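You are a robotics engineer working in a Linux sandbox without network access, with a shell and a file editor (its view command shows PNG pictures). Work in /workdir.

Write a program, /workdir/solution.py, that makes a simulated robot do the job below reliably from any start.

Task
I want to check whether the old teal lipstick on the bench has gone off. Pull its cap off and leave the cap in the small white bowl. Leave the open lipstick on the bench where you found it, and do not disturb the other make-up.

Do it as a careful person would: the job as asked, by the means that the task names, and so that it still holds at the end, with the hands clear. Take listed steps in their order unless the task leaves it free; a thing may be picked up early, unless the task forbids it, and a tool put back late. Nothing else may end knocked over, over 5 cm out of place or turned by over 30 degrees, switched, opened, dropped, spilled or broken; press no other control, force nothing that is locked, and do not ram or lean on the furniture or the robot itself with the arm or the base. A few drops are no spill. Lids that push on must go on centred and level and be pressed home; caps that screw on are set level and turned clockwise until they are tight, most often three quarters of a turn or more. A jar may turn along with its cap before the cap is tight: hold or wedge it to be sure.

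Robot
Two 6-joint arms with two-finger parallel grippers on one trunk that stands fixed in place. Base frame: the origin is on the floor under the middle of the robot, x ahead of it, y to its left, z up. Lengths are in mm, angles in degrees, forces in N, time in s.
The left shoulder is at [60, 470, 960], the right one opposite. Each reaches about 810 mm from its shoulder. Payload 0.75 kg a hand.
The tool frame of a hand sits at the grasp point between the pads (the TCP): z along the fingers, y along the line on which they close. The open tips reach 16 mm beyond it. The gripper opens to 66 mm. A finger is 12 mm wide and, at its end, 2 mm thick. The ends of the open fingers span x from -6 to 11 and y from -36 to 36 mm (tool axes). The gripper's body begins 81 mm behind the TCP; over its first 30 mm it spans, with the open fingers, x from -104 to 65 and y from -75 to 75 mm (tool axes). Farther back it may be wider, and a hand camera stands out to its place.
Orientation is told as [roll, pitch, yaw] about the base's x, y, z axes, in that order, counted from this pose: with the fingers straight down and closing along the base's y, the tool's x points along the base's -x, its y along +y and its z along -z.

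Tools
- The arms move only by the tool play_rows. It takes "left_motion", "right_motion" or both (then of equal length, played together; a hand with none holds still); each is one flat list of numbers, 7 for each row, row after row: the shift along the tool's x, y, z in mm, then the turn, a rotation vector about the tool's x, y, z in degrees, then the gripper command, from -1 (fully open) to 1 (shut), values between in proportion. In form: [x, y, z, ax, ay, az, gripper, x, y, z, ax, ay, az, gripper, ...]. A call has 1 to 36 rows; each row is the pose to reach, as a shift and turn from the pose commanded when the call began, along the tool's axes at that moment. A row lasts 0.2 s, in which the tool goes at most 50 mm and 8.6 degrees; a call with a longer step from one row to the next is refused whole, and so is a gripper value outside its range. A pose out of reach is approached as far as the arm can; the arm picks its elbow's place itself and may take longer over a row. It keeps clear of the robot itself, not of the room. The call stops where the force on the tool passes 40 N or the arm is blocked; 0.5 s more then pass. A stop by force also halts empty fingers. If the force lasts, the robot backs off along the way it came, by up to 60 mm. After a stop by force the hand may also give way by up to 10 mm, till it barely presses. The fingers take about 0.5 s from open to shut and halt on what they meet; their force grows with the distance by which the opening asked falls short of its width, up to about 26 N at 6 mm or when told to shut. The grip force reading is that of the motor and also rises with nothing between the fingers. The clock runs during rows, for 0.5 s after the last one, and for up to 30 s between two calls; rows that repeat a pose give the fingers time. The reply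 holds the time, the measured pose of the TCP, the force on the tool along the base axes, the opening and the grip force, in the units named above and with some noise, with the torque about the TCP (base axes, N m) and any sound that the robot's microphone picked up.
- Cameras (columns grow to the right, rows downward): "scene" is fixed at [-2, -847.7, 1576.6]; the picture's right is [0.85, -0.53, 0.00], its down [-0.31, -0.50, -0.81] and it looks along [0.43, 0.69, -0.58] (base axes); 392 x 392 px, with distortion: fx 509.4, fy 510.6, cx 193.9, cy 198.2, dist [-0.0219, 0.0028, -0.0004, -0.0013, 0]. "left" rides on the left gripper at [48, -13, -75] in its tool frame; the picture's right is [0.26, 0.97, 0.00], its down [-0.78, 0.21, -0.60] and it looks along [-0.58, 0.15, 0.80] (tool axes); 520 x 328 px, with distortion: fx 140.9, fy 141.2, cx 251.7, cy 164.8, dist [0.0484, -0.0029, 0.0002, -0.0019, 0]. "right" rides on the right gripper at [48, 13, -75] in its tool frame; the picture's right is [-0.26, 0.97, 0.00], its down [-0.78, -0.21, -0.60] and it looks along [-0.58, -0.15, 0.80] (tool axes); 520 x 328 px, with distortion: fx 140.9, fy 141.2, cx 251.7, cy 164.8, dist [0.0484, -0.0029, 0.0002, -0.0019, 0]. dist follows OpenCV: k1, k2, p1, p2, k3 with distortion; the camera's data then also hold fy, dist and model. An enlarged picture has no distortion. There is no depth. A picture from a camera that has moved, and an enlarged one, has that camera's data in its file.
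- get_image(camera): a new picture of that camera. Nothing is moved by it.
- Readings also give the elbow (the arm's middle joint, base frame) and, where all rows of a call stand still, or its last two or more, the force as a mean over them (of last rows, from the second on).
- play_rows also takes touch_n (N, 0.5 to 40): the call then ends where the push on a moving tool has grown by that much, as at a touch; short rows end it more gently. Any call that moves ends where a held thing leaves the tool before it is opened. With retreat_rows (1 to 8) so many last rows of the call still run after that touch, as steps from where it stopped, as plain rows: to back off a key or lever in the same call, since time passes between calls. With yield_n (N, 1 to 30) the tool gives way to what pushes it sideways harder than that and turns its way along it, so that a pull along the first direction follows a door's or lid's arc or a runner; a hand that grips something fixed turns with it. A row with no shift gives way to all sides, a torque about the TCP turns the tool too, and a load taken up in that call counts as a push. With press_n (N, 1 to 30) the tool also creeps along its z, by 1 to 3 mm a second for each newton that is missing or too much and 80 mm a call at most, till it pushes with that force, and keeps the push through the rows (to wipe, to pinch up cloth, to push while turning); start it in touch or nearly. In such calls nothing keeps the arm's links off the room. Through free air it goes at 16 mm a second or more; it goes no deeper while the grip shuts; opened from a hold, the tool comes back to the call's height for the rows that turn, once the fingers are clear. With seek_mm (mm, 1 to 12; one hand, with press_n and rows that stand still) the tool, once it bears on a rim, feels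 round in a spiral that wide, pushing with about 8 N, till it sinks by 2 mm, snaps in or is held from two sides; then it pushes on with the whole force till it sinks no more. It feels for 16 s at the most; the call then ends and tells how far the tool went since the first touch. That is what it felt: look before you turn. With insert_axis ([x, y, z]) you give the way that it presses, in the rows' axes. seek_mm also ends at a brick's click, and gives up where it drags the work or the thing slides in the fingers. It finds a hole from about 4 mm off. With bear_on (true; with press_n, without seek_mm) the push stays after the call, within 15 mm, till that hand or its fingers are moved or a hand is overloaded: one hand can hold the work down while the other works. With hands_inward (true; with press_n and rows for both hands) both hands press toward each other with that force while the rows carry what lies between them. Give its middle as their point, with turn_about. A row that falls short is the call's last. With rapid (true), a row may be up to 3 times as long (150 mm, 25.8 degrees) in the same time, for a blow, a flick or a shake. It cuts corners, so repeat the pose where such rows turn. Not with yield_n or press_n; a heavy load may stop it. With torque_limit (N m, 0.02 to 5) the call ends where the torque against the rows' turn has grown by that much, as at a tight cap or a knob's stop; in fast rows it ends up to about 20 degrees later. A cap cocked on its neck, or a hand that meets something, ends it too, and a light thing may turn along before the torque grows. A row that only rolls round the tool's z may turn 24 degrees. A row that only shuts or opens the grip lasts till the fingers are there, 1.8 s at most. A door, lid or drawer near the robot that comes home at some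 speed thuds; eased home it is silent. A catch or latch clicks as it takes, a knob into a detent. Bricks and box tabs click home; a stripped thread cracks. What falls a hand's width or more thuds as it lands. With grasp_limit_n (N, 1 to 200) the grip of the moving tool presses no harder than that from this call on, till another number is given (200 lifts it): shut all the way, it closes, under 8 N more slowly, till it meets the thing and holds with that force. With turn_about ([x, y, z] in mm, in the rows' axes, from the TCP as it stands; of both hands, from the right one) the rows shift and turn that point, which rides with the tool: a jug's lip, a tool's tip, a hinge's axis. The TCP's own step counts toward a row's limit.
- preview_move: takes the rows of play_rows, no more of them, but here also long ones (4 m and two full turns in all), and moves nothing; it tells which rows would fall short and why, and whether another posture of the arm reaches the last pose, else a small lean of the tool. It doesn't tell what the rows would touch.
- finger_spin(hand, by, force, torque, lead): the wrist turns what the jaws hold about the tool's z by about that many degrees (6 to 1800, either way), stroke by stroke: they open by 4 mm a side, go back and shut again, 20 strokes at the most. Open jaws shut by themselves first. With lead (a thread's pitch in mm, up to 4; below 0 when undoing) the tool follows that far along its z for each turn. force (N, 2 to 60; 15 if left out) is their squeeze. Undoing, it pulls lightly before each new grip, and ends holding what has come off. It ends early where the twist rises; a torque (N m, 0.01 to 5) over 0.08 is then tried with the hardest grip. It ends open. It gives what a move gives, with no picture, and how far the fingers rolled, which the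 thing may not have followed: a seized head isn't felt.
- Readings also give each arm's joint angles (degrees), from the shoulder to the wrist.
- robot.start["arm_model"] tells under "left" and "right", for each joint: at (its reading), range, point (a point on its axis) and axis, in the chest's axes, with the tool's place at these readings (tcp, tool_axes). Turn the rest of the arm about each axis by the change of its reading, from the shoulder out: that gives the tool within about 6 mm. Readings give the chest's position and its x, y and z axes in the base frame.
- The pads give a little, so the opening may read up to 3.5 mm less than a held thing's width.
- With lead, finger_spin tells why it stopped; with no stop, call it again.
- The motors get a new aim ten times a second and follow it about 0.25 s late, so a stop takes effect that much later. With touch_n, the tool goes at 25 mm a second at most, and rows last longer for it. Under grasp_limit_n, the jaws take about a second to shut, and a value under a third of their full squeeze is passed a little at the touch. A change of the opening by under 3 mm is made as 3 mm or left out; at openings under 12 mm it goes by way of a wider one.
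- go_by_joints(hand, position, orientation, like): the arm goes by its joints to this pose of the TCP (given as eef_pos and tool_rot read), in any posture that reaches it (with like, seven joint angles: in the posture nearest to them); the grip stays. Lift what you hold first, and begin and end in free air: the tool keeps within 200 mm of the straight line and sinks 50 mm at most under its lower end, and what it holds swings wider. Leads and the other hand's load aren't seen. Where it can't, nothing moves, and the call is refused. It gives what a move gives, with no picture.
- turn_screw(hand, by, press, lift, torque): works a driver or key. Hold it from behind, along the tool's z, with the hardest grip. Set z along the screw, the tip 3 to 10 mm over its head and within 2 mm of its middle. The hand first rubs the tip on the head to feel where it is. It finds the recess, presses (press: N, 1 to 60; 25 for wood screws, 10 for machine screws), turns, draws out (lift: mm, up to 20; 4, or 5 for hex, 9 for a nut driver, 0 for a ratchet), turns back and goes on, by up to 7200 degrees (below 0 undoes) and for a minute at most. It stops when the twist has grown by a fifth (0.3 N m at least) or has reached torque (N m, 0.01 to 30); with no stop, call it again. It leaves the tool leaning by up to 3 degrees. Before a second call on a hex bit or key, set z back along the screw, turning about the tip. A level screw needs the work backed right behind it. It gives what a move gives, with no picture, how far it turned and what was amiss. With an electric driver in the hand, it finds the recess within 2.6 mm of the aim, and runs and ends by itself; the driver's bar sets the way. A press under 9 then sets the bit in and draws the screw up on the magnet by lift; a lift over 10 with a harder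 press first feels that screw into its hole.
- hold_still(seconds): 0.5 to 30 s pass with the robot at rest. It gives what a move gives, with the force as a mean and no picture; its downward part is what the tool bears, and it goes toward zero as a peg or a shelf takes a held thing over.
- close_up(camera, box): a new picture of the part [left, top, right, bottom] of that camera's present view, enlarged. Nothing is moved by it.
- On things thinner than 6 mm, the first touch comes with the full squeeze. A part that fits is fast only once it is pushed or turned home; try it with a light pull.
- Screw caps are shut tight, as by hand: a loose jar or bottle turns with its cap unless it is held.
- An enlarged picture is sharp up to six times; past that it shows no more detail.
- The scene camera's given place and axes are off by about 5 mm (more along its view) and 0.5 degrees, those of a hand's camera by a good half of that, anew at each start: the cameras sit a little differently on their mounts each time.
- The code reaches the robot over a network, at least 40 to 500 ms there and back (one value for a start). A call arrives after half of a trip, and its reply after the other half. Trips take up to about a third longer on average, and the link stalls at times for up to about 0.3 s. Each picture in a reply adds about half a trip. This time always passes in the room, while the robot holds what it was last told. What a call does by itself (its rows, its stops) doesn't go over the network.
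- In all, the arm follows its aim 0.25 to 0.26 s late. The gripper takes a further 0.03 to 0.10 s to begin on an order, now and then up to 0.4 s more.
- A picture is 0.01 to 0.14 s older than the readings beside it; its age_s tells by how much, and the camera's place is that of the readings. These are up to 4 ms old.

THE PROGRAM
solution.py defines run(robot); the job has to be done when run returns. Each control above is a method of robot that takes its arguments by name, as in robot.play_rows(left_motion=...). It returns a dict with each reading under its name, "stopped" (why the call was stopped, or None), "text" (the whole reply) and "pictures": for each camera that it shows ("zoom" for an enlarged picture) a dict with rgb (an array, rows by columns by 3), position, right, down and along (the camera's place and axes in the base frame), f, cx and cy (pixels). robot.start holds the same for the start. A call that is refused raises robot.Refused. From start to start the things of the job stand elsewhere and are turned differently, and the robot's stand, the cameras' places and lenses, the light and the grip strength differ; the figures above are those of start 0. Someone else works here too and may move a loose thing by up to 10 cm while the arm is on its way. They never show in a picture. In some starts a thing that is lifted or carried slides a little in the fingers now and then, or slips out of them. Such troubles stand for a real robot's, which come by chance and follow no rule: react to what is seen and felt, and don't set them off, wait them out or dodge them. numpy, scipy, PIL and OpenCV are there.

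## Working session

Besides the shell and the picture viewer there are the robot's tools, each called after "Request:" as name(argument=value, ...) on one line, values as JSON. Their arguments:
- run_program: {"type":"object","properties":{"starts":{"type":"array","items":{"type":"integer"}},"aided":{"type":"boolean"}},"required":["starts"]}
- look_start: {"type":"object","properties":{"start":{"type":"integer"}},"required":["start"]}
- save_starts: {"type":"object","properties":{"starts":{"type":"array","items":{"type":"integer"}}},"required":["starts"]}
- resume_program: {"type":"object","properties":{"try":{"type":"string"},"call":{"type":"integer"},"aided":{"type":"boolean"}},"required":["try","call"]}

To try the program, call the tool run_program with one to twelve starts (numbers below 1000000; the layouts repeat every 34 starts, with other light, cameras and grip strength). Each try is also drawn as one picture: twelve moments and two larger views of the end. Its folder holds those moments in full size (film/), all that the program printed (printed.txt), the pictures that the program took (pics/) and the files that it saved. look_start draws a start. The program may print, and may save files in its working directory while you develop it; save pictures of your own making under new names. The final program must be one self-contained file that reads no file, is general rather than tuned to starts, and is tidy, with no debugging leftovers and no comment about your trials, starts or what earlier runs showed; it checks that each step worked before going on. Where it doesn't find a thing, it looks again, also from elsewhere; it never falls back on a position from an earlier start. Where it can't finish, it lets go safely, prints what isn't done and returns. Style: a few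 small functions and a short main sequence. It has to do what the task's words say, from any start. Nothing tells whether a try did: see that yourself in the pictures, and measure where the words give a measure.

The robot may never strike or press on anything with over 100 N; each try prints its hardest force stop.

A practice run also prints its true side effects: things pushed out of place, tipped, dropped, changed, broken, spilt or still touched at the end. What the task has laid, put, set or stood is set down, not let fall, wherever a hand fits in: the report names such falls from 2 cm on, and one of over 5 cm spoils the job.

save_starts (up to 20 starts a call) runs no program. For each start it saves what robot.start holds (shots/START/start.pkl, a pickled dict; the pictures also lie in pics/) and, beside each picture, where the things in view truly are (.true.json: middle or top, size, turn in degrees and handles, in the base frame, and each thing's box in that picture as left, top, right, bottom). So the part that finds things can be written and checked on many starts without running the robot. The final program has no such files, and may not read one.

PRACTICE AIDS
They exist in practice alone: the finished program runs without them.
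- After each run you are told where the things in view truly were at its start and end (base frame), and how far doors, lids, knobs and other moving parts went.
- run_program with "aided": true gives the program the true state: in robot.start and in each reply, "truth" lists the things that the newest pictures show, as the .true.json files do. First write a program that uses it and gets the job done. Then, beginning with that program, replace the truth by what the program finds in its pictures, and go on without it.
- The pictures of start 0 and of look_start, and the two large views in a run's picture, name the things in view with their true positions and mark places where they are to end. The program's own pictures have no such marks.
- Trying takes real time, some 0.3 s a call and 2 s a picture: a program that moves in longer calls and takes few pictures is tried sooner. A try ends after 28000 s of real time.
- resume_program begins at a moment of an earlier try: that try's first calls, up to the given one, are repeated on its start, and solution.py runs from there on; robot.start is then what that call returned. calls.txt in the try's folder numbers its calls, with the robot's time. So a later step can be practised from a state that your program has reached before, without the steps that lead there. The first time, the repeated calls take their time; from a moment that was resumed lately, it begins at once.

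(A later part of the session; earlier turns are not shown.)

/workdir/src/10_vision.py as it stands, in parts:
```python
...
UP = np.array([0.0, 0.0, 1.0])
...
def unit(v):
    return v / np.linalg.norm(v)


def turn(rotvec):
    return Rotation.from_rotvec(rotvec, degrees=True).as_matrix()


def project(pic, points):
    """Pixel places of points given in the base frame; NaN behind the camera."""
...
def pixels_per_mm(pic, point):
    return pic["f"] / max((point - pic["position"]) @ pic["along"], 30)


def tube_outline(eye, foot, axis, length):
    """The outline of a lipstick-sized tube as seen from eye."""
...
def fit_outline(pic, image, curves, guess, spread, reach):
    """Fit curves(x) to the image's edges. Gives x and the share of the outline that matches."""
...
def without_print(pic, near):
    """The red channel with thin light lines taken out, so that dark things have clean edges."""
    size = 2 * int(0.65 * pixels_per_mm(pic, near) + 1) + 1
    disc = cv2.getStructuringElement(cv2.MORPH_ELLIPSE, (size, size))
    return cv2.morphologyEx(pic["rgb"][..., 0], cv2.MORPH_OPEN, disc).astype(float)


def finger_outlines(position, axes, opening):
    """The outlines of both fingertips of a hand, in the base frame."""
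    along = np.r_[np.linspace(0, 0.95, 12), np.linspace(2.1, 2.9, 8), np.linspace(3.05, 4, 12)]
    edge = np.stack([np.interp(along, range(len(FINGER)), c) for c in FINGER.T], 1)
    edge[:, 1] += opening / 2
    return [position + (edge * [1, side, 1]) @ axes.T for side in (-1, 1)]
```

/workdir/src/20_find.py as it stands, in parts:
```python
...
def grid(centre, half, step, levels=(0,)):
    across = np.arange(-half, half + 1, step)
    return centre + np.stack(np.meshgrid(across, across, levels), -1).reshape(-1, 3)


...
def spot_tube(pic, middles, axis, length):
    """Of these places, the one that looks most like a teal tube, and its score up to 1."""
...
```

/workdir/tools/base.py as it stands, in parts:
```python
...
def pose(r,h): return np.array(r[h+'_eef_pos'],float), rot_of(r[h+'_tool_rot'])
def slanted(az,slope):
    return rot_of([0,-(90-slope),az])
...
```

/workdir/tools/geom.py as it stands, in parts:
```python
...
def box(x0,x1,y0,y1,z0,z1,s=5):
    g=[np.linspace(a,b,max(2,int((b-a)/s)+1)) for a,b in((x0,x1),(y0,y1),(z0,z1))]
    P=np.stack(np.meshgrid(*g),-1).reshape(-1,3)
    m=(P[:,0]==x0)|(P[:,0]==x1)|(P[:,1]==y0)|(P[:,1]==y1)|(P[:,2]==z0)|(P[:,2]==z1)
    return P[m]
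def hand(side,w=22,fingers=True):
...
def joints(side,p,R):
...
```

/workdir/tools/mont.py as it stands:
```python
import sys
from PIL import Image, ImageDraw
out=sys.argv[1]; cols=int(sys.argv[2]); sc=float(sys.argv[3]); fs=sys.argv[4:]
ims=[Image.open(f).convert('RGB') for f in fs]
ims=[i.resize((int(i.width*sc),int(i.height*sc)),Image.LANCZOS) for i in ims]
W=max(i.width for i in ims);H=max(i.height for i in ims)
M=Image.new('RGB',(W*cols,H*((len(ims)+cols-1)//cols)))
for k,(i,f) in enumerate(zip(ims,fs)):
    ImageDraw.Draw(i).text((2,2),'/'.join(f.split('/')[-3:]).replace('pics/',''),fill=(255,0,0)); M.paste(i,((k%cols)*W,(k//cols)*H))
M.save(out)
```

View /workdir/runs/009_start8/film.png

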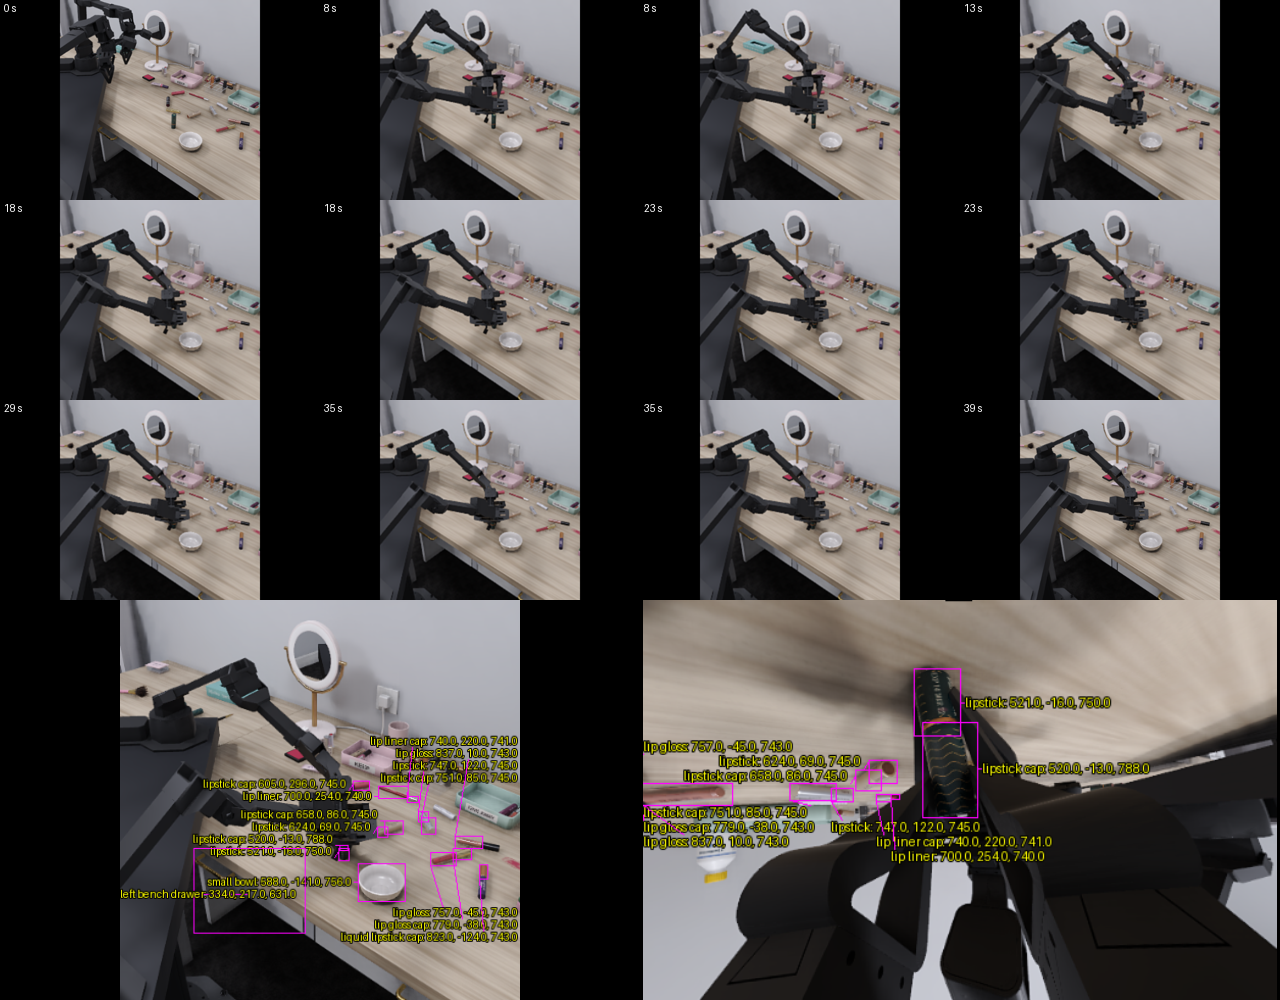

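```bash
cd /workdir; P=runs/009_start8/pics; python tools/mont.py view/a.png 3 1 $P/004_left.png $P/005_right.png $P/007_zoom.png $P/012_zoom.png $P/016_zoom.png $P/019_zoom.png $P/022_zoom.png $P/027_zoom.png $P/029_zoom.png; python -c "
from PIL import Image; print(Image.open('view/a.png').size, Image.open('$P/007_zoom.png').size)"; cat runs/009_start8/calls.txt | head -30; cat tools/geom.py; cat tools/exp2.py
```

```text
(1560, 984) (520, 327)
1 3.9 s play_rows
2 7.7 s play_rows
3 7.9 s get_image
4 8.0 s get_image
5 9.4 s play_rows
6 9.5 s close_up
7 10.6 s play_rows
8 12.0 s play_rows
9 12.8 s play_rows
10 12.9 s close_up
11 14.9 s play_rows
12 15.7 s play_rows
13 16.6 s play_rows
14 16.7 s close_up
15 18.4 s play_rows
16 18.5 s close_up
17 19.6 s play_rows
18 20.5 s play_rows
19 20.6 s close_up
20 22.3 s play_rows
21 23.5 s play_rows
22 24.5 s play_rows
23 24.6 s close_up
24 26.1 s play_rows
25 26.2 s close_up
26 26.4 s close_up
27 27.6 s play_rows
28 27.7 s close_up
29 29.0 s play_rows
30 29.1 s close_up
import sys; sys.path.insert(0,'tools')
from base import *
from scipy.spatial import cKDTree
def box(x0,x1,y0,y1,z0,z1,s=5):
    g=[np.linspace(a,b,max(2,int((b-a)/s)+1)) for a,b in((x0,x1),(y0,y1),(z0,z1))]
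    P=np.stack(np.meshgrid(*g),-1).reshape(-1,3)
    m=(P[:,0]==x0)|(P[:,0]==x1)|(P[:,1]==y0)|(P[:,1]==y1)|(P[:,2]==z0)|(P[:,2]==z1)
    return P[m]
def hand(side,w=22,fingers=True):
    parts=[box(-18,20,-76,76,-98,-73),box(18,30,-40,40,-99,-94),box(-39,12,-23,23,-132,-97),box(-38,-23,-10,10,-97,-85),box(-65,-37,-15,15,-135,-113),box(-30,38,-30,30,-215,-132),
       box(40,65,-13*side-11,-13*side+11,-92,-70),box(20,42,-13*side-4,-13*side+4,-89,-82)]
    D=box(-22,23,-22,22,-25,0); a=np.radians(25)
    parts.append(np.c_[-82.5+D[:,0]*np.cos(a)+D[:,2]*np.sin(a),D[:,1],-104.6-D[:,0]*np.sin(a)+D[:,2]*np.cos(a)])
    for z in np.arange(-73,17 if fingers else -30,3):
        x0=np.interp(z,[-73,-55,-48,16],[-18,-20,-27,-4]);x1=np.interp(z,[-73,-55,-47,-35,16],[20,25,28,20,8])
        y0=w/2+np.interp(z,[-73,16],[8,0]);y1=w/2+np.interp(z,[-73,-35,16],[28,27,2])
        for s in(-1,1):
            B=box(x0,x1,y0,y1,z,z+.01); B[:,1]*=s; parts.append(B)
    return np.vstack(parts)
def joints(side,p,R):
    W=p-199.7*R[:,2]-np.array([60,470*side,960]); rho=np.hypot(W[0],W[1]); d=np.hypot(rho,W[2])
    l1,l2=305.9,300
    if d>l1+l2: return 99,0,d
    el=np.arctan2(W[2],rho)+np.arccos((l1**2+d*d-l2**2)/(2*l1*d))
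    q2=90-np.degrees(el)-11.31
    E=np.array([W[0]/rho*l1*np.cos(el),W[1]/rho*l1*np.cos(el),l1*np.sin(el)])
    f=(W-E)/l2
    return q2,np.degrees(np.arccos(f@R[:,2])),d
if __name__=='__main__':
    print(joints(1,np.array([502.7,51.8,821.7]),slanted(-68,45)))
    HL,HR=hand(1,fingers=False),hand(-1,40,fingers=False)
    for L in ([530,-7,735.],[570,20,735.],[495,-42,735.]):
      L=np.array(L);print(L)
      for azl,sl,azr,sr in [(-68,45,68,40),(-45,45,45,40),(-55,45,55,40),(-55,40,55,35),(-60,40,60,40),(-68,45,68,30),(-68,45,68,50),(-68,45,68,60),(-68,38,68,40),(-68,38,68,50),(-80,45,80,40),(-75,40,75,35),(-55,45,55,20),(-60,40,60,35),(-60,40,60,55),(-70,40,60,35),(-70,35,60,35)]:
        A=slanted(azl,sl);B=slanted(azr,sr);pl=L+[0,0,15]-7*A[:,2];pr=L+[0,0,60]-4*B[:,2]
        a=HL@A.T+pl;b=HR@B.T+pr
        d,i=cKDTree(a).query(b);k=d.argmin()
        print((azl,sl,azr,sr),'clr %.0f'%d.min(),HL[i[k]].round(),HR[k].round(),'low %.0f %.0f'%(a[HL[:,2]<-60,2].min()-735,b[HR[:,2]<-60,2].min()-735),np.round(joints(1,pl,A)),np.round(joints(-1,pr,B)))
def run(robot):
    r=robot.start; log=[]; rng=np.random.default_rng(1)
    cmd={h:pose(r,h) for h in('left','right')}
    def rec(r): log.append(({h:cmd[h] for h in cmd},{k:v for k,v in r.items() if k not in('pictures','truth')}))
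    rec(r)
    for k in range(70):
        mot={}
        for h,s in(('left',1),('right',-1)):
            if k%14==0:
                c=np.array([rng.uniform(420,540),s*rng.uniform(110,200),rng.uniform(900,960)]); A=slanted(-s*rng.uniform(60,85),rng.uniform(35,55))
                cmd[h+'0']=(c,A)
            c,A=cmd[h+'0']; m=rng.choice([0.3,1])
            p=c+rng.uniform(-25,25,3)*m; R=Rot.from_rotvec(rng.uniform(-6,6,3)*m,degrees=True).as_matrix()@A
            rows=rows_n(*cmd[h],p,R,-1,16 if k%14==0 else 3); rows+=rows[-7:]*(3 if k%2 else 0)
            mot[h+'_motion']=rows; cmd[h]=(p,R)
        r=robot.play_rows(**mot); rec(r)
        if r['stopped'] or 'reach' in r['text']: print(k,r['text'])
        if k%10==0: r=robot.hold_still(seconds=1.5); rec(r)
    print(r['text'])
    pickle.dump((robot.start['arm_model'],log),open('id.pkl','wb'))
```

View /workdir/view/a.png

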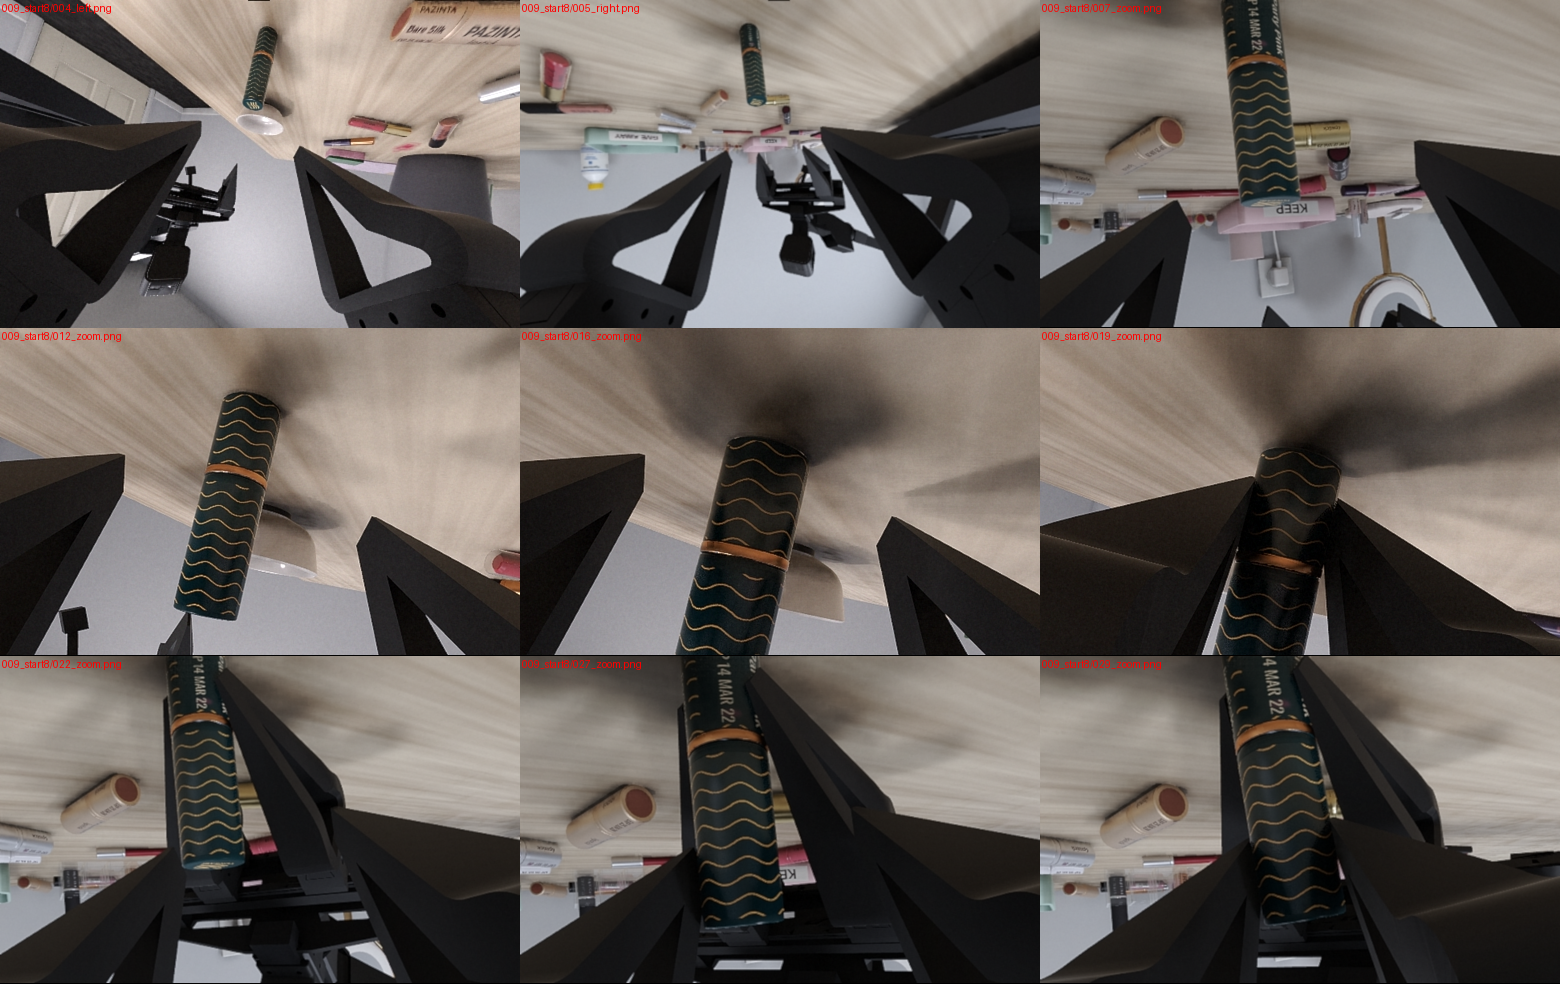

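```bash
cd /workdir; cat tools/pullfit.py; python tools/pullfit.py; cat > tools/testtube.py <<'E'
import sys,pickle,time; sys.path.insert(0,'tools')
from base import pose
exec(open('src/10_vision.py').read()+open('src/20_find.py').read())
np.set_printoptions(precision=1,suppress=True,linewidth=160)
log=pickle.load(open('runs/009_start8/log.pkl','rb'))
tiles=[]
for e in log[:5]:
    c=e['pic'];h=e['cam'];p,R=pose(e['r'],h)
    L=np.array([530,-7,735.])
    t0=time.time()
    m,q=spot_tube(c,grid(L+37.5*UP,120,3,(-10,0,10)),UP,75)
    t1=time.time()
    im=without_print(c,m)
    f0=m-37.5*UP
    cur=lambda x:[tube_outline(c['position'],x[:3],unit(np.r_[x[3:],57.3]),75)]
    x,qq=fit_outline(c,im,cur,np.r_[f0,0,0],[15,15,15,5,5],8*pixels_per_mm(c,m))
    xf,qf=fit_outline(c,c['rgb'][...,0].astype(float),lambda x:finger_outlines(p+R@x,R,66),[0,0,0],5,3*pixels_per_mm(c,p))
    print(e['tag'],h,'spot',f0-L,'%.2f'%q,'fit',x[:3]-L,x[3:],'%.2f'%qq,'finger',xf,'%.2f'%qf,'cam',R.T@(c['position']-p),'t %.2f %.2f'%(t1-t0,time.time()-t1))
    v=cv2.resize(c['rgb'],(1040,656),interpolation=cv2.INTER_CUBIC)
    for C,col in((cur(np.r_[f0,0,0]),(0,0,255)),(cur(x),(255,0,0)),(finger_outlines(p+R@xf,R,66),(0,255,0))):
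        for u in np.nan_to_num(project(c,np.vstack(C))): cv2.circle(v,(int(u[0]*2+1),int(u[1]*2+1)),1,col,-1)
    tiles.append(v[:,200:840])
tiles.append(tiles[0]*0)
cv2.imwrite('view/a.png',np.vstack([np.hstack(tiles[:3]),np.hstack(tiles[3:])])[...,::-1])
E
python tools/testtube.py
```

```text
from idfit import *
np.set_printoptions(precision=2,suppress=True,linewidth=160)
log=pickle.load(open('runs/009_start8/log.pkl','rb'))
M=pickle.load(open('shots/8/start.pkl','rb'))['arm_model']
L=[l for l in log if l['tag'].startswith('pull')]
for h in('right','left'):
  m=M[h];p0,Ra=pose(L[0]['r'],h);q0=ik(m,np.array(L[0]['r'][h+'_joint angles'])[J6],p0,Ra)
  for k,l in enumerate(L):
    r=l['r'];p,R=pose(r,h);q=ik(m,q0,p,R);qc=ik(m,q0,p0+[0,0,6*k*(h=='right')],Ra);J=fk(m,q)[2]
    print(h,k,p,r[h+'_ft_force'],'dq',q-q0,'e',qc-q,'T',J.T@np.r_[np.array(r[h+'_ft_force'])/1000,r[h+'_torque']])
  print(J[2]/1000)
right 0 [539.9 -20.2 812.7] [6.7, -4.9, 4.4] dq [-0. -0.  0.  0.  0. -0.] e [0. 0. 0. 0. 0. 0.] T [-5.88 -3.55 -2.7   0.34 -2.09  0.02]
right 1 [538.8 -20.4 812.7] [18.3, 3.6, -0.8] dq [ 0.06 -0.15  0.13 -0.52  0.05  0.53] e [-0.06 -0.55 -0.02 -0.19  0.16  0.37] T [-7.07 -2.32 -4.76  0.73 -4.03  0.04]
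right 2 [538.1 -21.1 812.6] [19.4, 3.9, -3.9] dq [ 0.06 -0.24  0.03 -1.6   0.31  1.55] e [-0.06 -1.14  0.17  0.17  0.12  0.25] T [-7.37 -0.47 -3.92  0.43 -4.25  0.03]
right 3 [537.  -22.  812.6] [25.6, 8.6, -8.0] dq [ 0.06 -0.41  0.08 -2.57  0.57  2.52] e [-0.06 -1.65  0.19  0.42  0.09  0.2 ] T [-7.88  1.07 -4.53  0.53 -5.24  0.08]
right 4 [535.1 -23.1 812.8] [24.0, 7.1, -9.1] dq [ 0.07 -0.72  0.38 -3.41  0.84  3.21] e [-0.07 -2.   -0.08  0.52  0.06  0.44] T [-7.8   2.02 -3.63  0.18 -5.03 -0.02]
right 5 [533.9 -23.5 812.5] [26.4, 7.5, -11.7] dq [ 0.12 -0.83  0.44 -4.13  1.01  3.85] e [-0.12 -2.53 -0.13  0.5   0.14  0.75] T [-8.71  3.35 -3.32 -0.   -5.54  0.  ]
right 6 [531.9 -25.  812.9] [24.2, 7.5, -15.5] dq [ 0.11 -1.21  0.77 -5.14  1.35  4.75] e [-0.11 -2.79 -0.48  0.77  0.08  0.81] T [-7.69  5.96 -1.55 -0.45 -5.17 -0.05]
right 7 [530.9 -25.6 812.9] [27.2, 10.2, -18.0] dq [ 0.13 -1.32  0.77 -5.9   1.61  5.49] e [-0.13 -3.3  -0.53  0.78  0.1   1.03] T [-7.72  7.03 -1.71 -0.42 -5.6   0.01]
right 8 [529.6 -26.4 813.1] [27.3, 10.0, -19.8] dq [ 0.12 -1.49  0.86 -6.6   1.95  6.35] e [-0.12 -3.73 -0.69  0.73  0.06  1.13] T [-7.88  8.08 -1.17 -0.62 -5.72 -0.01]
[ 0.   -0.64 -0.36  0.1   0.   -0.  ]
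left 0 [526.6  -2.2 754.6] [-1.8, 1.5, 4.1] dq [0. 0. 0. 0. 0. 0.] e [0. 0. 0. 0. 0. 0.] T [ 0.06 -2.56 -1.16  0.11 -0.04 -0.23]
left 1 [526.2  -2.5 754.9] [-2.4, 1.7, 3.6] dq [ 0.03 -0.03  0.   -0.03  0.07 -0.  ] e [-0.03  0.03 -0.    0.03 -0.07  0.  ] T [ 0.21 -2.18 -0.87  0.01 -0.01 -0.27]
left 2 [525.4  -3.4 754.9] [-3.4, 2.2, 4.1] dq [ 0.14 -0.02 -0.03 -0.05  0.07  0.03] e [-0.14  0.02  0.03  0.05 -0.07 -0.03] T [ 0.43 -2.32 -0.77  0.02  0.12 -0.27]
left 3 [524.   -4.3 755. ] [-3.8, 1.3, 4.3] dq [ 0.28 -0.12  0.16  0.05 -0.01 -0.08] e [-0.28  0.12 -0.16 -0.05  0.01  0.08] T [ 1.07 -2.48 -0.89  0.05  0.24 -0.31]
left 4 [522.6  -6.  755. ] [-4.5, 1.2, 4.1] dq [ 0.47 -0.06  0.04 -0.02  0.03  0.01] e [-0.47  0.06 -0.04  0.02 -0.03 -0.01] T [ 1.42 -2.34 -0.76  0.03  0.29 -0.34]
left 5 [521.7  -6.7 755.1] [-5.2, 0.5, 3.9] dq [ 0.54 -0.05 -0.01 -0.06  0.17  0.04] e [-0.54  0.05  0.01  0.06 -0.17 -0.04] T [ 2.09 -2.1  -0.57  0.02  0.47 -0.34]
left 6 [519.4  -8.7 755.1] [-6.6, 0.4, 4.5] dq [ 0.81 -0.09  0.09 -0.    0.13  0.08] e [-0.81  0.09 -0.09  0.   -0.13 -0.08] T [ 2.84 -2.28 -0.49  0.02  0.74 -0.38]
left 7 [518.3  -9.6 755.1] [-6.3, 0.3, 4.0] dq [ 0.92 -0.11  0.13  0.02  0.13  0.13] e [-0.92  0.11 -0.13 -0.02 -0.13 -0.13] T [ 2.75 -2.04 -0.42 -0.01  0.69 -0.39]
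left 8 [516.9 -11.1 755.3] [-6.1, -0.4, 5.3] dq [ 1.08 -0.07  0.   -0.07  0.25  0.35] e [-1.08  0.07 -0.    0.07 -0.25 -0.35] T [ 2.93 -3.07 -1.12  0.29  0.64 -0.32]
[-0.   -0.66 -0.36  0.09 -0.01  0.  ]
far left spot [ -6.   9. -10.] 0.63 fit [-2.3  2.9 -8.7] [ 0.2 -8.7] 0.99 finger [ 2.1 -1.2 -3.2] 1.00 cam [ 49.  -12.3 -75.5] t 0.03 0.12
far right spot [12. 12. 10.] 0.86 fit [ 4.2  6.2 12.1] [6.6 0.2] 0.97 finger [-3.2  0.8 -0.7] 0.97 cam [ 48.1  12.7 -74.3] t 0.02 0.07
near right spot [12. -3. 10.] 0.71 fit [ 7.5 -1.1 12.3] [ 5.6 -2. ] 0.72 finger [-3.2  1.  -0.7] 0.83 cam [ 48.   12.9 -75. ] t 0.01 0.09
near left spot [ -3. -27.   0.] 0.72 fit [-5.5  3.6 -3.3] [-1.2 -1.8] 0.89 finger [ 1.5 -1.5 -2.8] 0.89 cam [ 48.7 -12.8 -75.6] t 0.02 0.11
at left spot [   9. -114.  -10.] 0.48 fit [   8.4 -102.8  -10.8] [-1.7 -1. ] 0.46 finger [ 2.3 -1.5 -3. ] 0.92 cam [ 49.5 -12.9 -75.7] t 0.02 0.12
```

View /workdir/view/a.png

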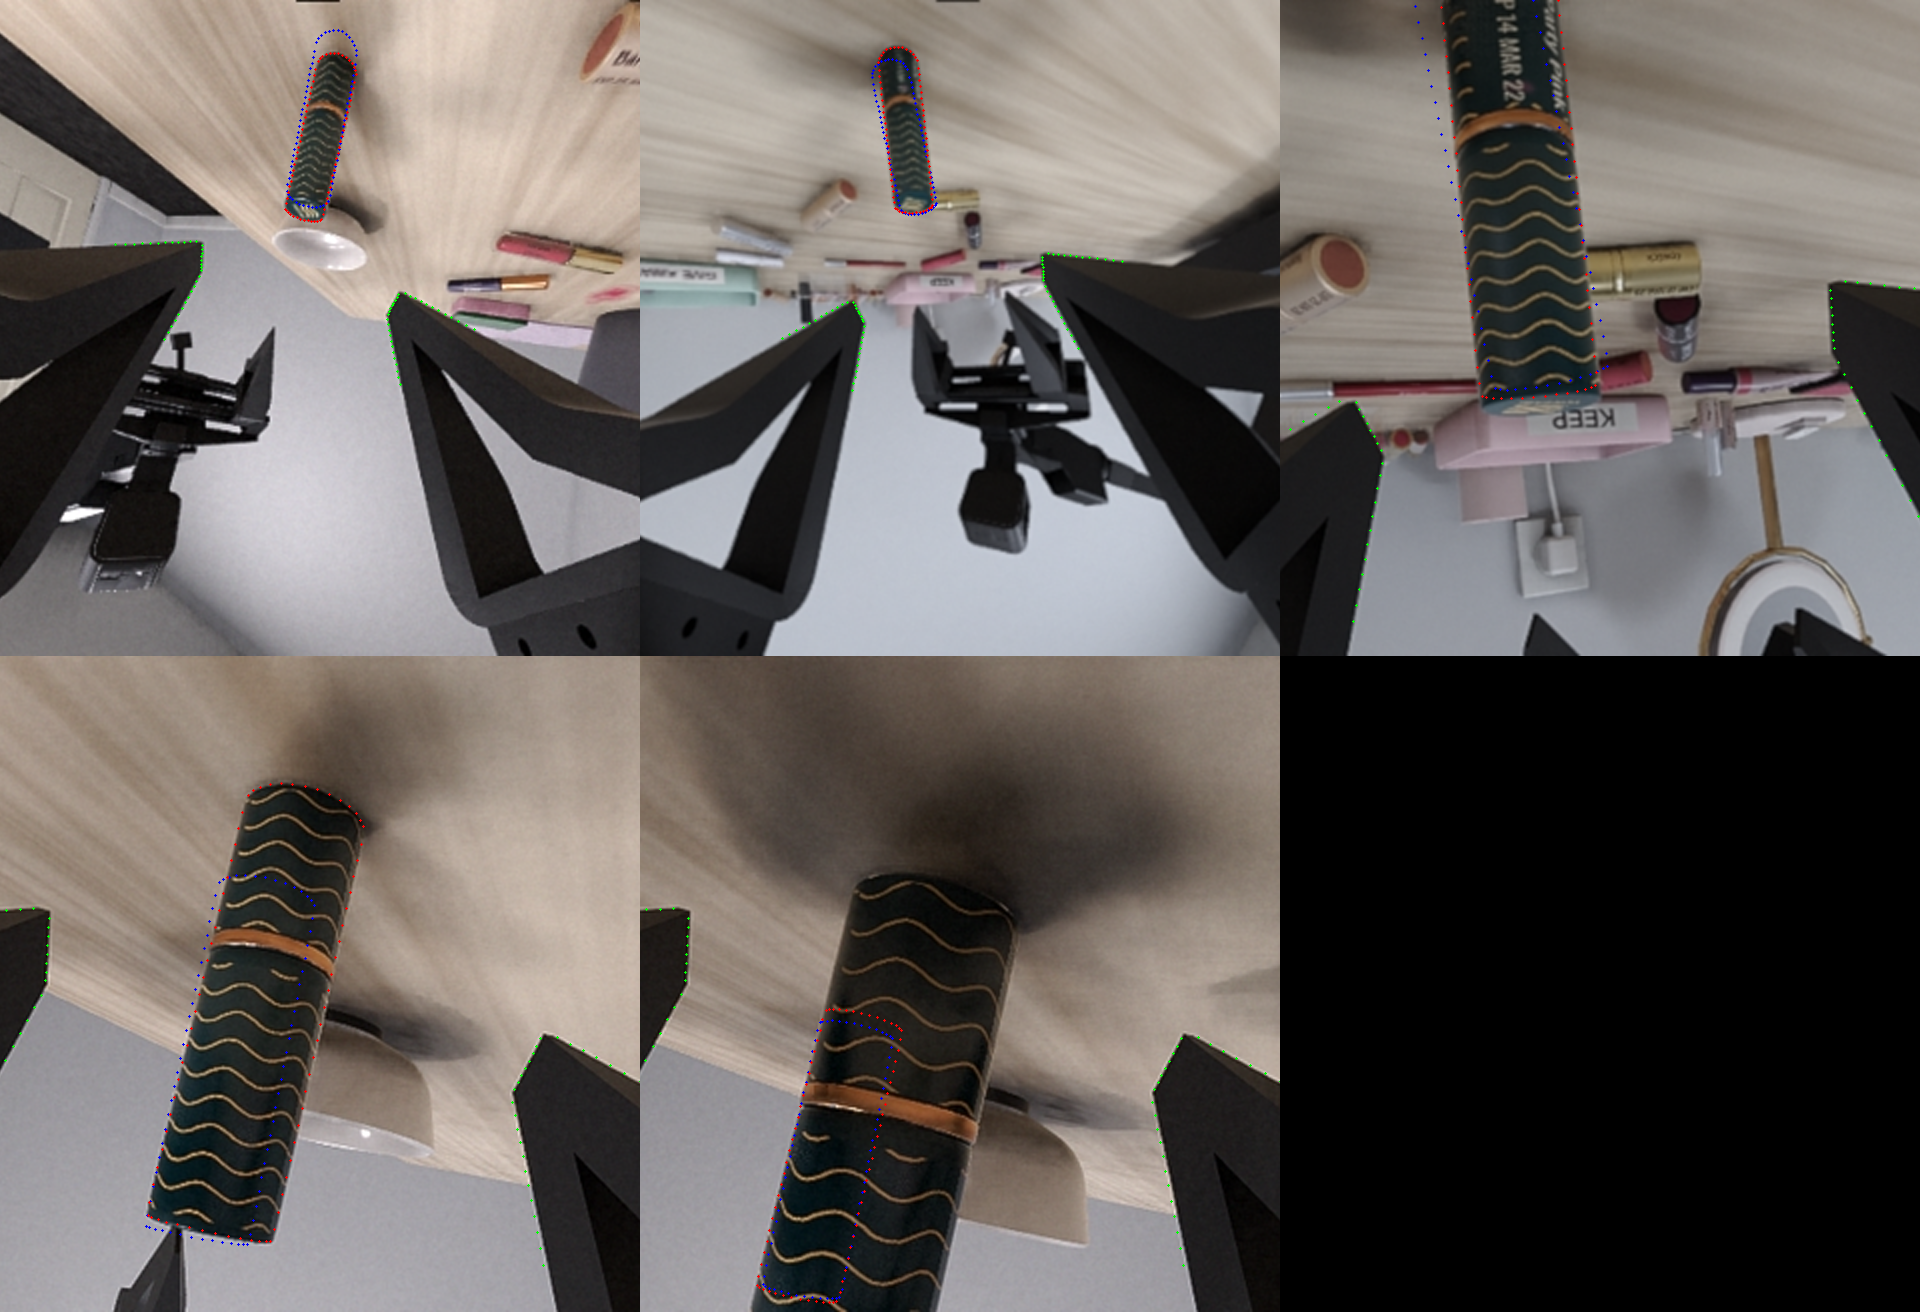

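```bash
cd /workdir; cat > tools/geom3.py <<'E'
from geom import *
import json,pickle
def fing(w,s=2.5):
    parts=[]
    for z in np.arange(-55,16.1,s):
        x0=np.interp(z,[-73,-55,-48,16],[-18,-22,-27,-2.5]);x1=np.interp(z,[-73,-55,-47,-35,16],[20,25,28,19,8.5])
        y0=w/2+np.interp(z,[-73,16],[8,0]);y1=w/2+np.interp(z,[-73,-35,16],[28,27,2])
        for sg in(-1,1):
            B=box(x0,x1,y0,y1,z,z+.01,s); B[:,1]*=sg; parts.append(B)
    return np.vstack(parts)
def place(az,s,u,low):
    A=slanted(az,s); h=np.array([np.cos(np.radians(az)),np.sin(np.radians(az)),0])
    return A,h*u+[0,0,low]-A@[8.5,0,16]
HL=lambda w:np.vstack([hand(1,w,fingers=False),fing(w)]);HR=lambda w:np.vstack([hand(-1,w,fingers=False),fing(w)])
if __name__=='__main__':
    m=pickle.load(open('shots/0/start.pkl','rb'))['arm_model'];print(m['left']['range'],m['left']['at'])
    L20,L66,R20=HL(20),HL(60),HR(20)
    for sl,sr in((42,37),(38,37),(38,30),(42,30),(38,25)):
      for sep in(180,160,150,140,130,120,110,100):
        A,pl=place(-sep/2,sl,0,5);B,pr=place(sep/2,sr,0,57)
        T=cKDTree(R20@B.T+pr)
        out=[T.query(L20@A.T+pl)[0].min(),min(T.query(L66@A.T+pl-d*A[:,2])[0].min() for d in(0,20,40))]
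        out+=[T.query(L20@A.T+pl-np.array([.21,.21,1])*z)[0].min() for z in(25,50,75)]
        print(sl,sr,sep,np.round(out))
    for s in range(34):
        T={t['name']:np.array(t['centre']) for t in json.load(open(f'shots/{s}/pics/000_scene.true.json'))['things'] if t.get('tilt')==0}
        L=T['lipstick']-[0,0,14];o=[]
        for side,sl,low in((1,42,5),(1,38,5),(-1,37,57),(-1,30,57)):
            ok=[az for az in range(30,131,5) if joints(side,*(lambda A,p:(p+L,A))(*place(-side*az,sl,0,low)))[0]<68]
            o.append((ok[0],ok[-1]) if ok else None)
        print(s,L[:2],T['small bowl'][:2],o)
E
cd tools; cd ..; PYTHONPATH=tools python tools/geom3.py
```

```text
Traceback (most recent call last):
  File "/workdir/tools/geom3.py", line 1, in <module>
    from geom import *
  File "/workdir/tools/geom.py", line 2, in <module>
    from base import *
  File "/workdir/tools/base.py", line 1, in <module>
    import numpy as np, cv2, pickle
ModuleNotFoundError: No module named 'cv2'
```

```bash
cd /workdir; echo $PYTHONPATH; python tools/geom3.py
```

```text
[[-175.0, 175.0], [-104.0, 70.0], [0.0, 0.0], [2.0, 178.0], [-175.0, 175.0], [-105.0, 126.0], [-175.0, 175.0]] [52.57, 20.04, 0.0, 71.95, 0.09, 88.72, 52.51]
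42 37 180 [12. 25. 21. 17.  1.]
42 37 160 [10. 23. 21.  9.  1.]
42 37 150 [ 9. 21. 20.  5.  0.]
42 37 140 [ 8. 18. 20.  1.  1.]
42 37 130 [ 7. 14. 17.  0.  1.]
42 37 120 [ 6. 10. 15.  0.  0.]
42 37 110 [ 4.  5. 12.  0.  0.]
42 37 100 [1. 0. 7. 0. 0.]
38 37 180 [16. 27. 25. 26.  8.]
38 37 160 [13. 25. 25. 18.  4.]
38 37 150 [12. 23. 24. 13.  3.]
38 37 140 [11. 21. 24.  7.  1.]
38 37 130 [10. 18. 22.  3.  1.]
38 37 120 [ 9. 14. 18.  1.  0.]
38 37 110 [ 7. 10. 14.  1.  0.]
38 37 100 [5. 5. 8. 1. 0.]
38 30 180 [17. 27. 26. 31. 11.]
38 30 160 [14. 25. 25. 23.  7.]
38 30 150 [12. 23. 24. 19.  5.]
38 30 140 [11. 20. 24. 14.  3.]
38 30 130 [10. 17. 23.  9.  1.]
38 30 120 [ 9. 13. 22.  5.  1.]
38 30 110 [ 7.  8. 21.  2.  1.]
38 30 100 [ 3.  1. 17.  0.  1.]
42 30 180 [14. 25. 21. 23.  3.]
42 30 160 [11. 23. 21. 15.  1.]
42 30 150 [ 9. 20. 20. 11.  1.]
42 30 140 [ 8. 17. 20.  8.  1.]
42 30 130 [ 7. 13. 19.  4.  0.]
42 30 120 [ 6.  9. 17.  2.  0.]
42 30 110 [ 3.  4. 16.  1.  0.]
42 30 100 [ 0.  1. 15.  1.  0.]
38 25 180 [18. 27. 26. 34. 13.]
38 25 160 [14. 25. 25. 27.  9.]
38 25 150 [12. 23. 24. 23.  7.]
38 25 140 [11. 20. 24. 18.  5.]
38 25 130 [10. 16. 23. 14.  3.]
38 25 120 [ 9. 12. 22. 10.  1.]
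38 25 110 [ 7.  7. 20.  6.  0.]
38 25 100 [ 2.  1. 18.  2.  0.]
0 [530.  -7.] [ 563. -222.] [(30, 90), (30, 90), (30, 100), (30, 100)]
1 [570.  20.] [431. -73.] [(30, 80), (30, 80), (30, 80), (30, 80)]
2 [530.  -7.] [ 569. -181.] [(30, 90), (30, 90), (30, 100), (30, 100)]
3 [530.  -7.] [ 599. -216.] [(30, 90), (30, 90), (30, 100), (30, 100)]
4 [566.  28.] [ 709. -144.] [(30, 85), (30, 85), (30, 80), (30, 80)]
5 [495.  28.] [ 525. -124.] [(30, 110), (30, 105), (30, 105), (30, 105)]
6 [495.  28.] [ 567. -178.] [(30, 110), (30, 105), (30, 105), (30, 105)]
7 [566.  28.] [637. -66.] [(30, 85), (30, 85), (30, 80), (30, 80)]
8 [530.  -7.] [ 588. -141.] [(30, 90), (30, 90), (30, 100), (30, 100)]
9 [566.  29.] [ 692. -157.] [(30, 85), (30, 85), (30, 80), (30, 80)]
10 [566.  28.] [ 591. -187.] [(30, 85), (30, 85), (30, 80), (30, 80)]
11 [495. -42.] [ 677. -263.] [(30, 90), (30, 90), (30, 115), (30, 115)]
12 [530.  -7.] [612. -70.] [(30, 90), (30, 90), (30, 100), (30, 100)]
13 [530.  -7.] [ 501. -128.] [(30, 90), (30, 90), (30, 100), (30, 100)]
14 [495.  28.] [ 532. -102.] [(30, 110), (30, 105), (30, 105), (30, 105)]
15 [566.  28.] [671. -62.] [(30, 85), (30, 85), (30, 80), (30, 80)]
16 [495. -42.] [ 626. -176.] [(30, 90), (30, 90), (30, 115), (30, 115)]
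17 [495. -42.] [ 619. -245.] [(30, 90), (30, 90), (30, 115), (30, 115)]
18 [495.  28.] [ 566. -127.] [(30, 110), (30, 105), (30, 105), (30, 105)]
19 [530.  -7.] [ 502. -143.] [(30, 90), (30, 90), (30, 100), (30, 100)]
20 [530.  -7.] [ 544. -170.] [(30, 90), (30, 90), (30, 100), (30, 100)]
21 [530.  -7.] [ 579. -237.] [(30, 90), (30, 90), (30, 100), (30, 100)]
22 [566.  28.] [ 680. -127.] [(30, 85), (30, 85), (30, 80), (30, 80)]
23 [495. -42.] [ 615. -303.] [(30, 90), (30, 90), (30, 115), (30, 115)]
24 [570.  20.] [ 433. -172.] [(30, 80), (30, 80), (30, 80), (30, 80)]
25 [530.  -7.] [ 633. -224.] [(30, 90), (30, 90), (30, 100), (30, 100)]
26 [566.  28.] [528. -98.] [(30, 85), (30, 85), (30, 80), (30, 80)]
27 [530.  -7.] [ 514. -152.] [(30, 90), (30, 90), (30, 100), (30, 100)]
28 [495. -42.] [ 665. -260.] [(30, 90), (30, 90), (30, 115), (30, 115)]
29 [530.  -7.] [ 518. -168.] [(30, 90), (30, 90), (30, 100), (30, 100)]
30 [530.  -7.] [ 540. -145.] [(30, 90), (30, 90), (30, 100), (30, 100)]
31 [530.  -7.] [ 583. -217.] [(30, 90), (30, 90), (30, 100), (30, 100)]
32 [495.  28.] [ 609. -152.] [(30, 110), (30, 105), (30, 105), (30, 105)]
33 [566.  28.] [ 527. -131.] [(30, 85), (30, 85), (30, 80), (30, 80)]
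```

```bash
cd /workdir; cat > src/30_arm.py <<'E'


class Arm:
    """One soft arm. Its poses are its readings, set level by what its camera has seen."""
    JOINTS = [0, 1, 3, 4, 5, 6]
    DEAD_BAND = np.array([0.11, 0.85, 0.3, 0.15, 0.15, 0.0])        # degrees that friction takes
    STIFFNESS = np.radians([160, 170, 300, 80, 80, 40]) * 1000      # N mm a degree

    def __init__(self, robot, name):
        self.robot, self.name = robot, name
        self.model = {key: np.array(value, float)
                      for key, value in robot.start["arm_model"][name].items()}
        self.chest = np.array(robot.start["chest position"], float)
        self.side = 1 if name == "left" else -1
        self.eye = np.array([48.0, -13.0 * self.side, -75.0])
        self.tilt = np.eye(3)
        self.lead = np.zeros(6)
        self.opening = 66.0
        self.note(robot.start)

    def note(self, reply):
        self.position = np.array(reply[f"{self.name}_eef_pos"], float)
        rotation = Rotation.from_euler("xyz", reply[f"{self.name}_tool_rot"], degrees=True)
        self.read_axes = rotation.as_matrix() * [-1, 1, -1]
        self.width = reply[f"{self.name}_gripper_width"]
        angles = np.array(reply[f"{self.name}_joint angles"], float)[self.JOINTS]
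        self.angles = self.solve(angles, self.position, self.read_axes)

    @property
    def axes(self):
        return self.tilt @ self.read_axes

    def kinematics(self, angles):
        """The tool's position and axes at these joint angles, and their Jacobian."""
        rotation, shift, hinges, pivots = np.eye(3), np.zeros(3), [], []
        for angle, j in zip(angles, self.JOINTS):
            axis, point = unit(self.model["axis"][j]), self.model["point"][j]
            hinges.append(rotation @ axis)
            pivots.append(rotation @ point + shift)
            rotation = rotation @ turn(axis * (angle - self.model["at"][j]))
            shift = pivots[-1] - rotation @ point
        tcp = rotation @ self.model["tcp"] + shift
        jacobian = np.c_[np.radians(np.cross(hinges, tcp - np.array(pivots))), hinges].T
        axes = rotation @ Rotation.from_matrix(self.model["tool_axes"].T).as_matrix()
        return tcp + self.chest, axes, jacobian

    def solve(self, angles, position, axes):
        for _ in range(8):
            at, turned, jacobian = self.kinematics(angles)
            error = np.r_[position - at, turn_between(turned, axes)]
            angles = angles + np.linalg.solve(jacobian.T @ jacobian + 1e-3 * np.eye(6),
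                                              jacobian.T @ error)
        return angles

    def play(self, aims):
        """Take the joints' command along these angles, of which the first is the present one."""
        poses = [self.kinematics(aim)[:2] for aim in aims]
        origin, frame = poses[0]
        rows = [[*frame.T @ (position - origin), *frame.T @ turn_between(frame, axes),
                 1 - self.opening / 33] for position, axes in poses[1:] + poses[-1:]]
        reply = self.robot.play_rows(**{f"{self.name}_motion": np.ravel(rows).tolist()})
        self.note(reply)
        if reply["stopped"]:
            self.lead = np.zeros(6)
        return not reply["stopped"]

    def move(self, position, axes=None, pace=20):
        """Go in a straight line, each joint's command leading it by its dead band."""
        way = position - self.position
        spin = np.zeros(3) if axes is None else turn_between(self.axes, axes)
        count = int(np.clip(max(np.linalg.norm(way) / pace, np.linalg.norm(spin) / 4), 2, 34)) + 1
        angles, aims = self.angles, [self.angles + self.lead]
        for share in np.sin(np.linspace(0, np.pi / 2, count + 1)[1:]) ** 2:
            before = angles
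            angles = self.solve(angles, self.position + share * way,
                                self.tilt.T @ turn(share * spin) @ self.axes)
            change = np.clip(15 * (angles - before), -self.DEAD_BAND, self.DEAD_BAND)
            self.lead = np.clip(self.lead + change, -self.DEAD_BAND, self.DEAD_BAND)
            aims.append(angles + self.lead)
        return self.play(aims)

    def push(self, force):
        """Wind the joints up so that the held hand pushes upward with this force."""
        lead = self.kinematics(self.angles)[2][2] * force / self.STIFFNESS
        count = int(np.abs(lead - self.lead).max()) + 2
        aims = self.angles + np.linspace(self.lead, lead, count)
        self.lead = lead
        return self.play(aims)

    def grip(self, opening):
        self.opening = opening
        self.play([self.angles] * 3)
        return self.width

    def look(self, point=None, radius=0):
        """A picture by the hand's camera; given a point, enlarged to so many mm round it."""
        if point is None:
            reply = self.robot.get_image(camera=self.name)
            pic = reply["pictures"][self.name]
        else:
            reply = self.robot.close_up(camera=self.name, box=self.box(point, radius))
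            pic = reply["pictures"]["zoom"]
        return {**pic, "position": self.position + self.axes @ self.eye,
                **{key: self.tilt @ pic[key] for key in ("right", "down", "along")}}

    def box(self, point, radius):
        start = self.robot.start
        lens = start["pictures"][self.name]
        rotation = Rotation.from_euler("xyz", start[f"{self.name}_tool_rot"], degrees=True)
        since = self.axes @ (rotation.as_matrix() * [-1, 1, -1]).T
        pic = {**lens, "position": self.position + self.axes @ self.eye,
               **{key: since @ lens[key] for key in ("right", "down", "along")}}
        size = np.array(lens["rgb"].shape[1::-1])
        half = size / size[1] * np.clip(radius * pixels_per_mm(pic, point), 30, 150)
        middle = np.clip(np.nan_to_num(project(pic, point)), half, size - half)
        return np.r_[middle - half, middle + half].round().tolist()
E
python - <<'E'
import pickle
d=pickle.load(open('/workdir/shots/0/start.pkl','rb'))
print(d.keys()); print({k:v for k,v in d['arm_model']['left'].items()}); print({k:(type(v),v if k!='rgb' else v.shape) for k,v in d['pictures']['left'].items()})
log=pickle.load(open('/workdir/runs/009_start8/log.pkl','rb'))
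for e in log[:4]: print({k:(v if k!='rgb' else v.shape) for k,v in e['pic'].items()})
print(log[3]['r']['text'])
print(log[3]['truth'][:3])
E
```

```text
dict_keys(['stopped', 'text', 'time', 'left_eef_pos', 'left_tool_rot', 'left_ft_force', 'left_torque', 'left_gripper_width', 'left_gripper_force', 'left_joint angles', 'left_elbow', 'right_eef_pos', 'right_tool_rot', 'right_ft_force', 'right_torque', 'right_gripper_width', 'right_gripper_force', 'right_joint angles', 'right_elbow', 'chest position', 'chest axes', 'pictures', 'arm_model'])
{'at': [52.57, 20.04, 0.0, 71.95, 0.09, 88.72, 52.51], 'range': [[-175.0, 175.0], [-104.0, 70.0], [0.0, 0.0], [2.0, 178.0], [-175.0, 175.0], [-105.0, 126.0], [-175.0, 175.0]], 'point': [[60.0, 470.0, -48.0], [60.0, 470.0, 0.0], [60.0, 470.0, 0.0], [156.5, 343.9, 261.4], [278.0, 185.2, 254.5], [338.7, 105.9, 251.0], [337.8, 106.8, 146.3]], 'axis': [[0.0, 0.0, -1.0], [0.7941, 0.6078, 0.0], [0.0, 0.0, 0.0], [0.7941, 0.6078, 0.0], [-0.6075, 0.7936, 0.0347], [0.794, 0.6079, -0.0016], [0.0088, -0.0089, 0.9999]], 'slides': [False, False, False, False, False, False, False], 'tcp': [337.1, 107.6, 51.3], 'tool_axes': [[-1.0, 0.0, 0.008], [0.0001, 1.0, 0.0089], [-0.008, 0.0089, -0.9999]]}
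{'position': (<class 'numpy.ndarray'>, array([ 290.1,   95.4, 1086.3])), 'right': (<class 'numpy.ndarray'>, array([-0.255 ,  0.9668,  0.0123])), 'down': (<class 'numpy.ndarray'>, array([0.7803, 0.1983, 0.593 ])), 'along': (<class 'numpy.ndarray'>, array([ 0.571 ,  0.1608, -0.8051])), 'f': (<class 'float'>, 140.9), 'cx': (<class 'float'>, 251.7), 'cy': (<class 'float'>, 164.8), 'fy': (<class 'float'>, 141.2), 'dist': (<class 'numpy.ndarray'>, array([ 0.0484, -0.0029,  0.0002, -0.0019,  0.    ])), 'model': (<class 'str'>, 'radial'), 'age_s': (<class 'float'>, 0.033), 'rgb': (<class 'numpy.ndarray'>, (328, 520, 3))}
{'position': array([490.5, 134.7, 882.2]), 'right': array([ 0.9228,  0.3352, -0.19  ]), 'down': array([ 0.2133, -0.0337,  0.9764]), 'along': array([ 0.3208, -0.9415, -0.1025]), 'f': 140.9, 'cx': 251.7, 'cy': 164.8, 'fy': 141.2, 'dist': array([ 0.0484, -0.0029,  0.0002, -0.0019,  0.    ]), 'model': 'radial', 'age_s': 0.048, 'rgb': (328, 520, 3)}
{'position': array([ 488.1, -154.6,  899.6]), 'right': array([-0.9241,  0.32  ,  0.2092]), 'down': array([ 0.2046, -0.0483,  0.9776]), 'along': array([ 0.3229,  0.9463, -0.0209]), 'f': 140.9, 'cx': 251.7, 'cy': 164.8, 'fy': 141.2, 'dist': array([ 0.0484, -0.0029,  0.0002, -0.0019,  0.    ]), 'model': 'radial', 'age_s': 0.024, 'rgb': (328, 520, 3)}
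{'position': array([ 497.3, -136.4,  841.4]), 'right': array([-0.9271,  0.3153,  0.2028]), 'down': array([ 0.1969, -0.0508,  0.9791]), 'along': array([ 0.319 ,  0.9477, -0.015 ]), 'f': 358.1, 'cx': 251.1, 'cy': 237.0, 'age_s': 0.037, 'rgb': (327, 520, 3)}
{'position': array([495.2, 116.8, 800.6]), 'right': array([ 0.9249,  0.3312, -0.1873]), 'down': array([ 0.2119, -0.0396,  0.9765]), 'along': array([ 0.3159, -0.9427, -0.1068]), 'f': 358.1, 'cx': 251.1, 'cy': 237.0, 'age_s': 0.027, 'rgb': (327, 520, 3)}
time: 12.8
left_eef_pos: [522.7, 31.4, 786.2]
left_tool_rot: [0.2, -48.0, -80.5]
left_ft_force: [-11.2, 8.2, 6.5]
left_torque: [0.01, 0.18, -0.37]
left_gripper_width: 66.0
left_gripper_force: 0.0
left_joint angles: [33.8, 54.0, 0.0, 70.0, 63.4, 37.0, -93.4]
left_elbow: [291.0, 316.0, 1087.9]
right_eef_pos: [513.5, -75.7, 838.6]
right_tool_rot: [1.7, -51.9, 78.6]
right_ft_force: [11.8, 7.5, -8.7]
right_torque: [-0.08, -0.19, -0.29]
right_gripper_width: 66.0
right_gripper_force: 0.1
right_joint angles: [29.2, 43.1, 0.0, 83.0, 71.2, 40.7, -102.4]
right_elbow: [277.0, -348.9, 1137.9]
left joints allow a turn about the tool's z of: [80.0, -260.0]
chest position: [0.2, 0.1, 960.0]
chest axes: [[1.0, 0.0, 0.0], [0.0, 1.0, 0.0], [0.0, 0.0, 1.0]]
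[{'name': 'lipstick', 'centre': [530.0, -7.0, 749.0], 'size': [22.0, 22.0, 28.0], 'yaw': -45.0, 'tilt': 0, 'foot_top_z': [735.0, 763.0]}, {'name': 'small bowl', 'centre': [588.0, -141.0, 756.0], 'size': [100.0, 98.0, 41.0], 'yaw': 47.0, 'tilt': 0, 'foot_top_z': [735.0, 776.0]}, {'name': 'lipstick cap', 'centre': [530.0, -7.0, 787.0], 'size': [22.0, 22.0, 46.0], 'yaw': -45.0, 'tilt': 0, 'foot_top_z': [764.0, 810.0]}]
```

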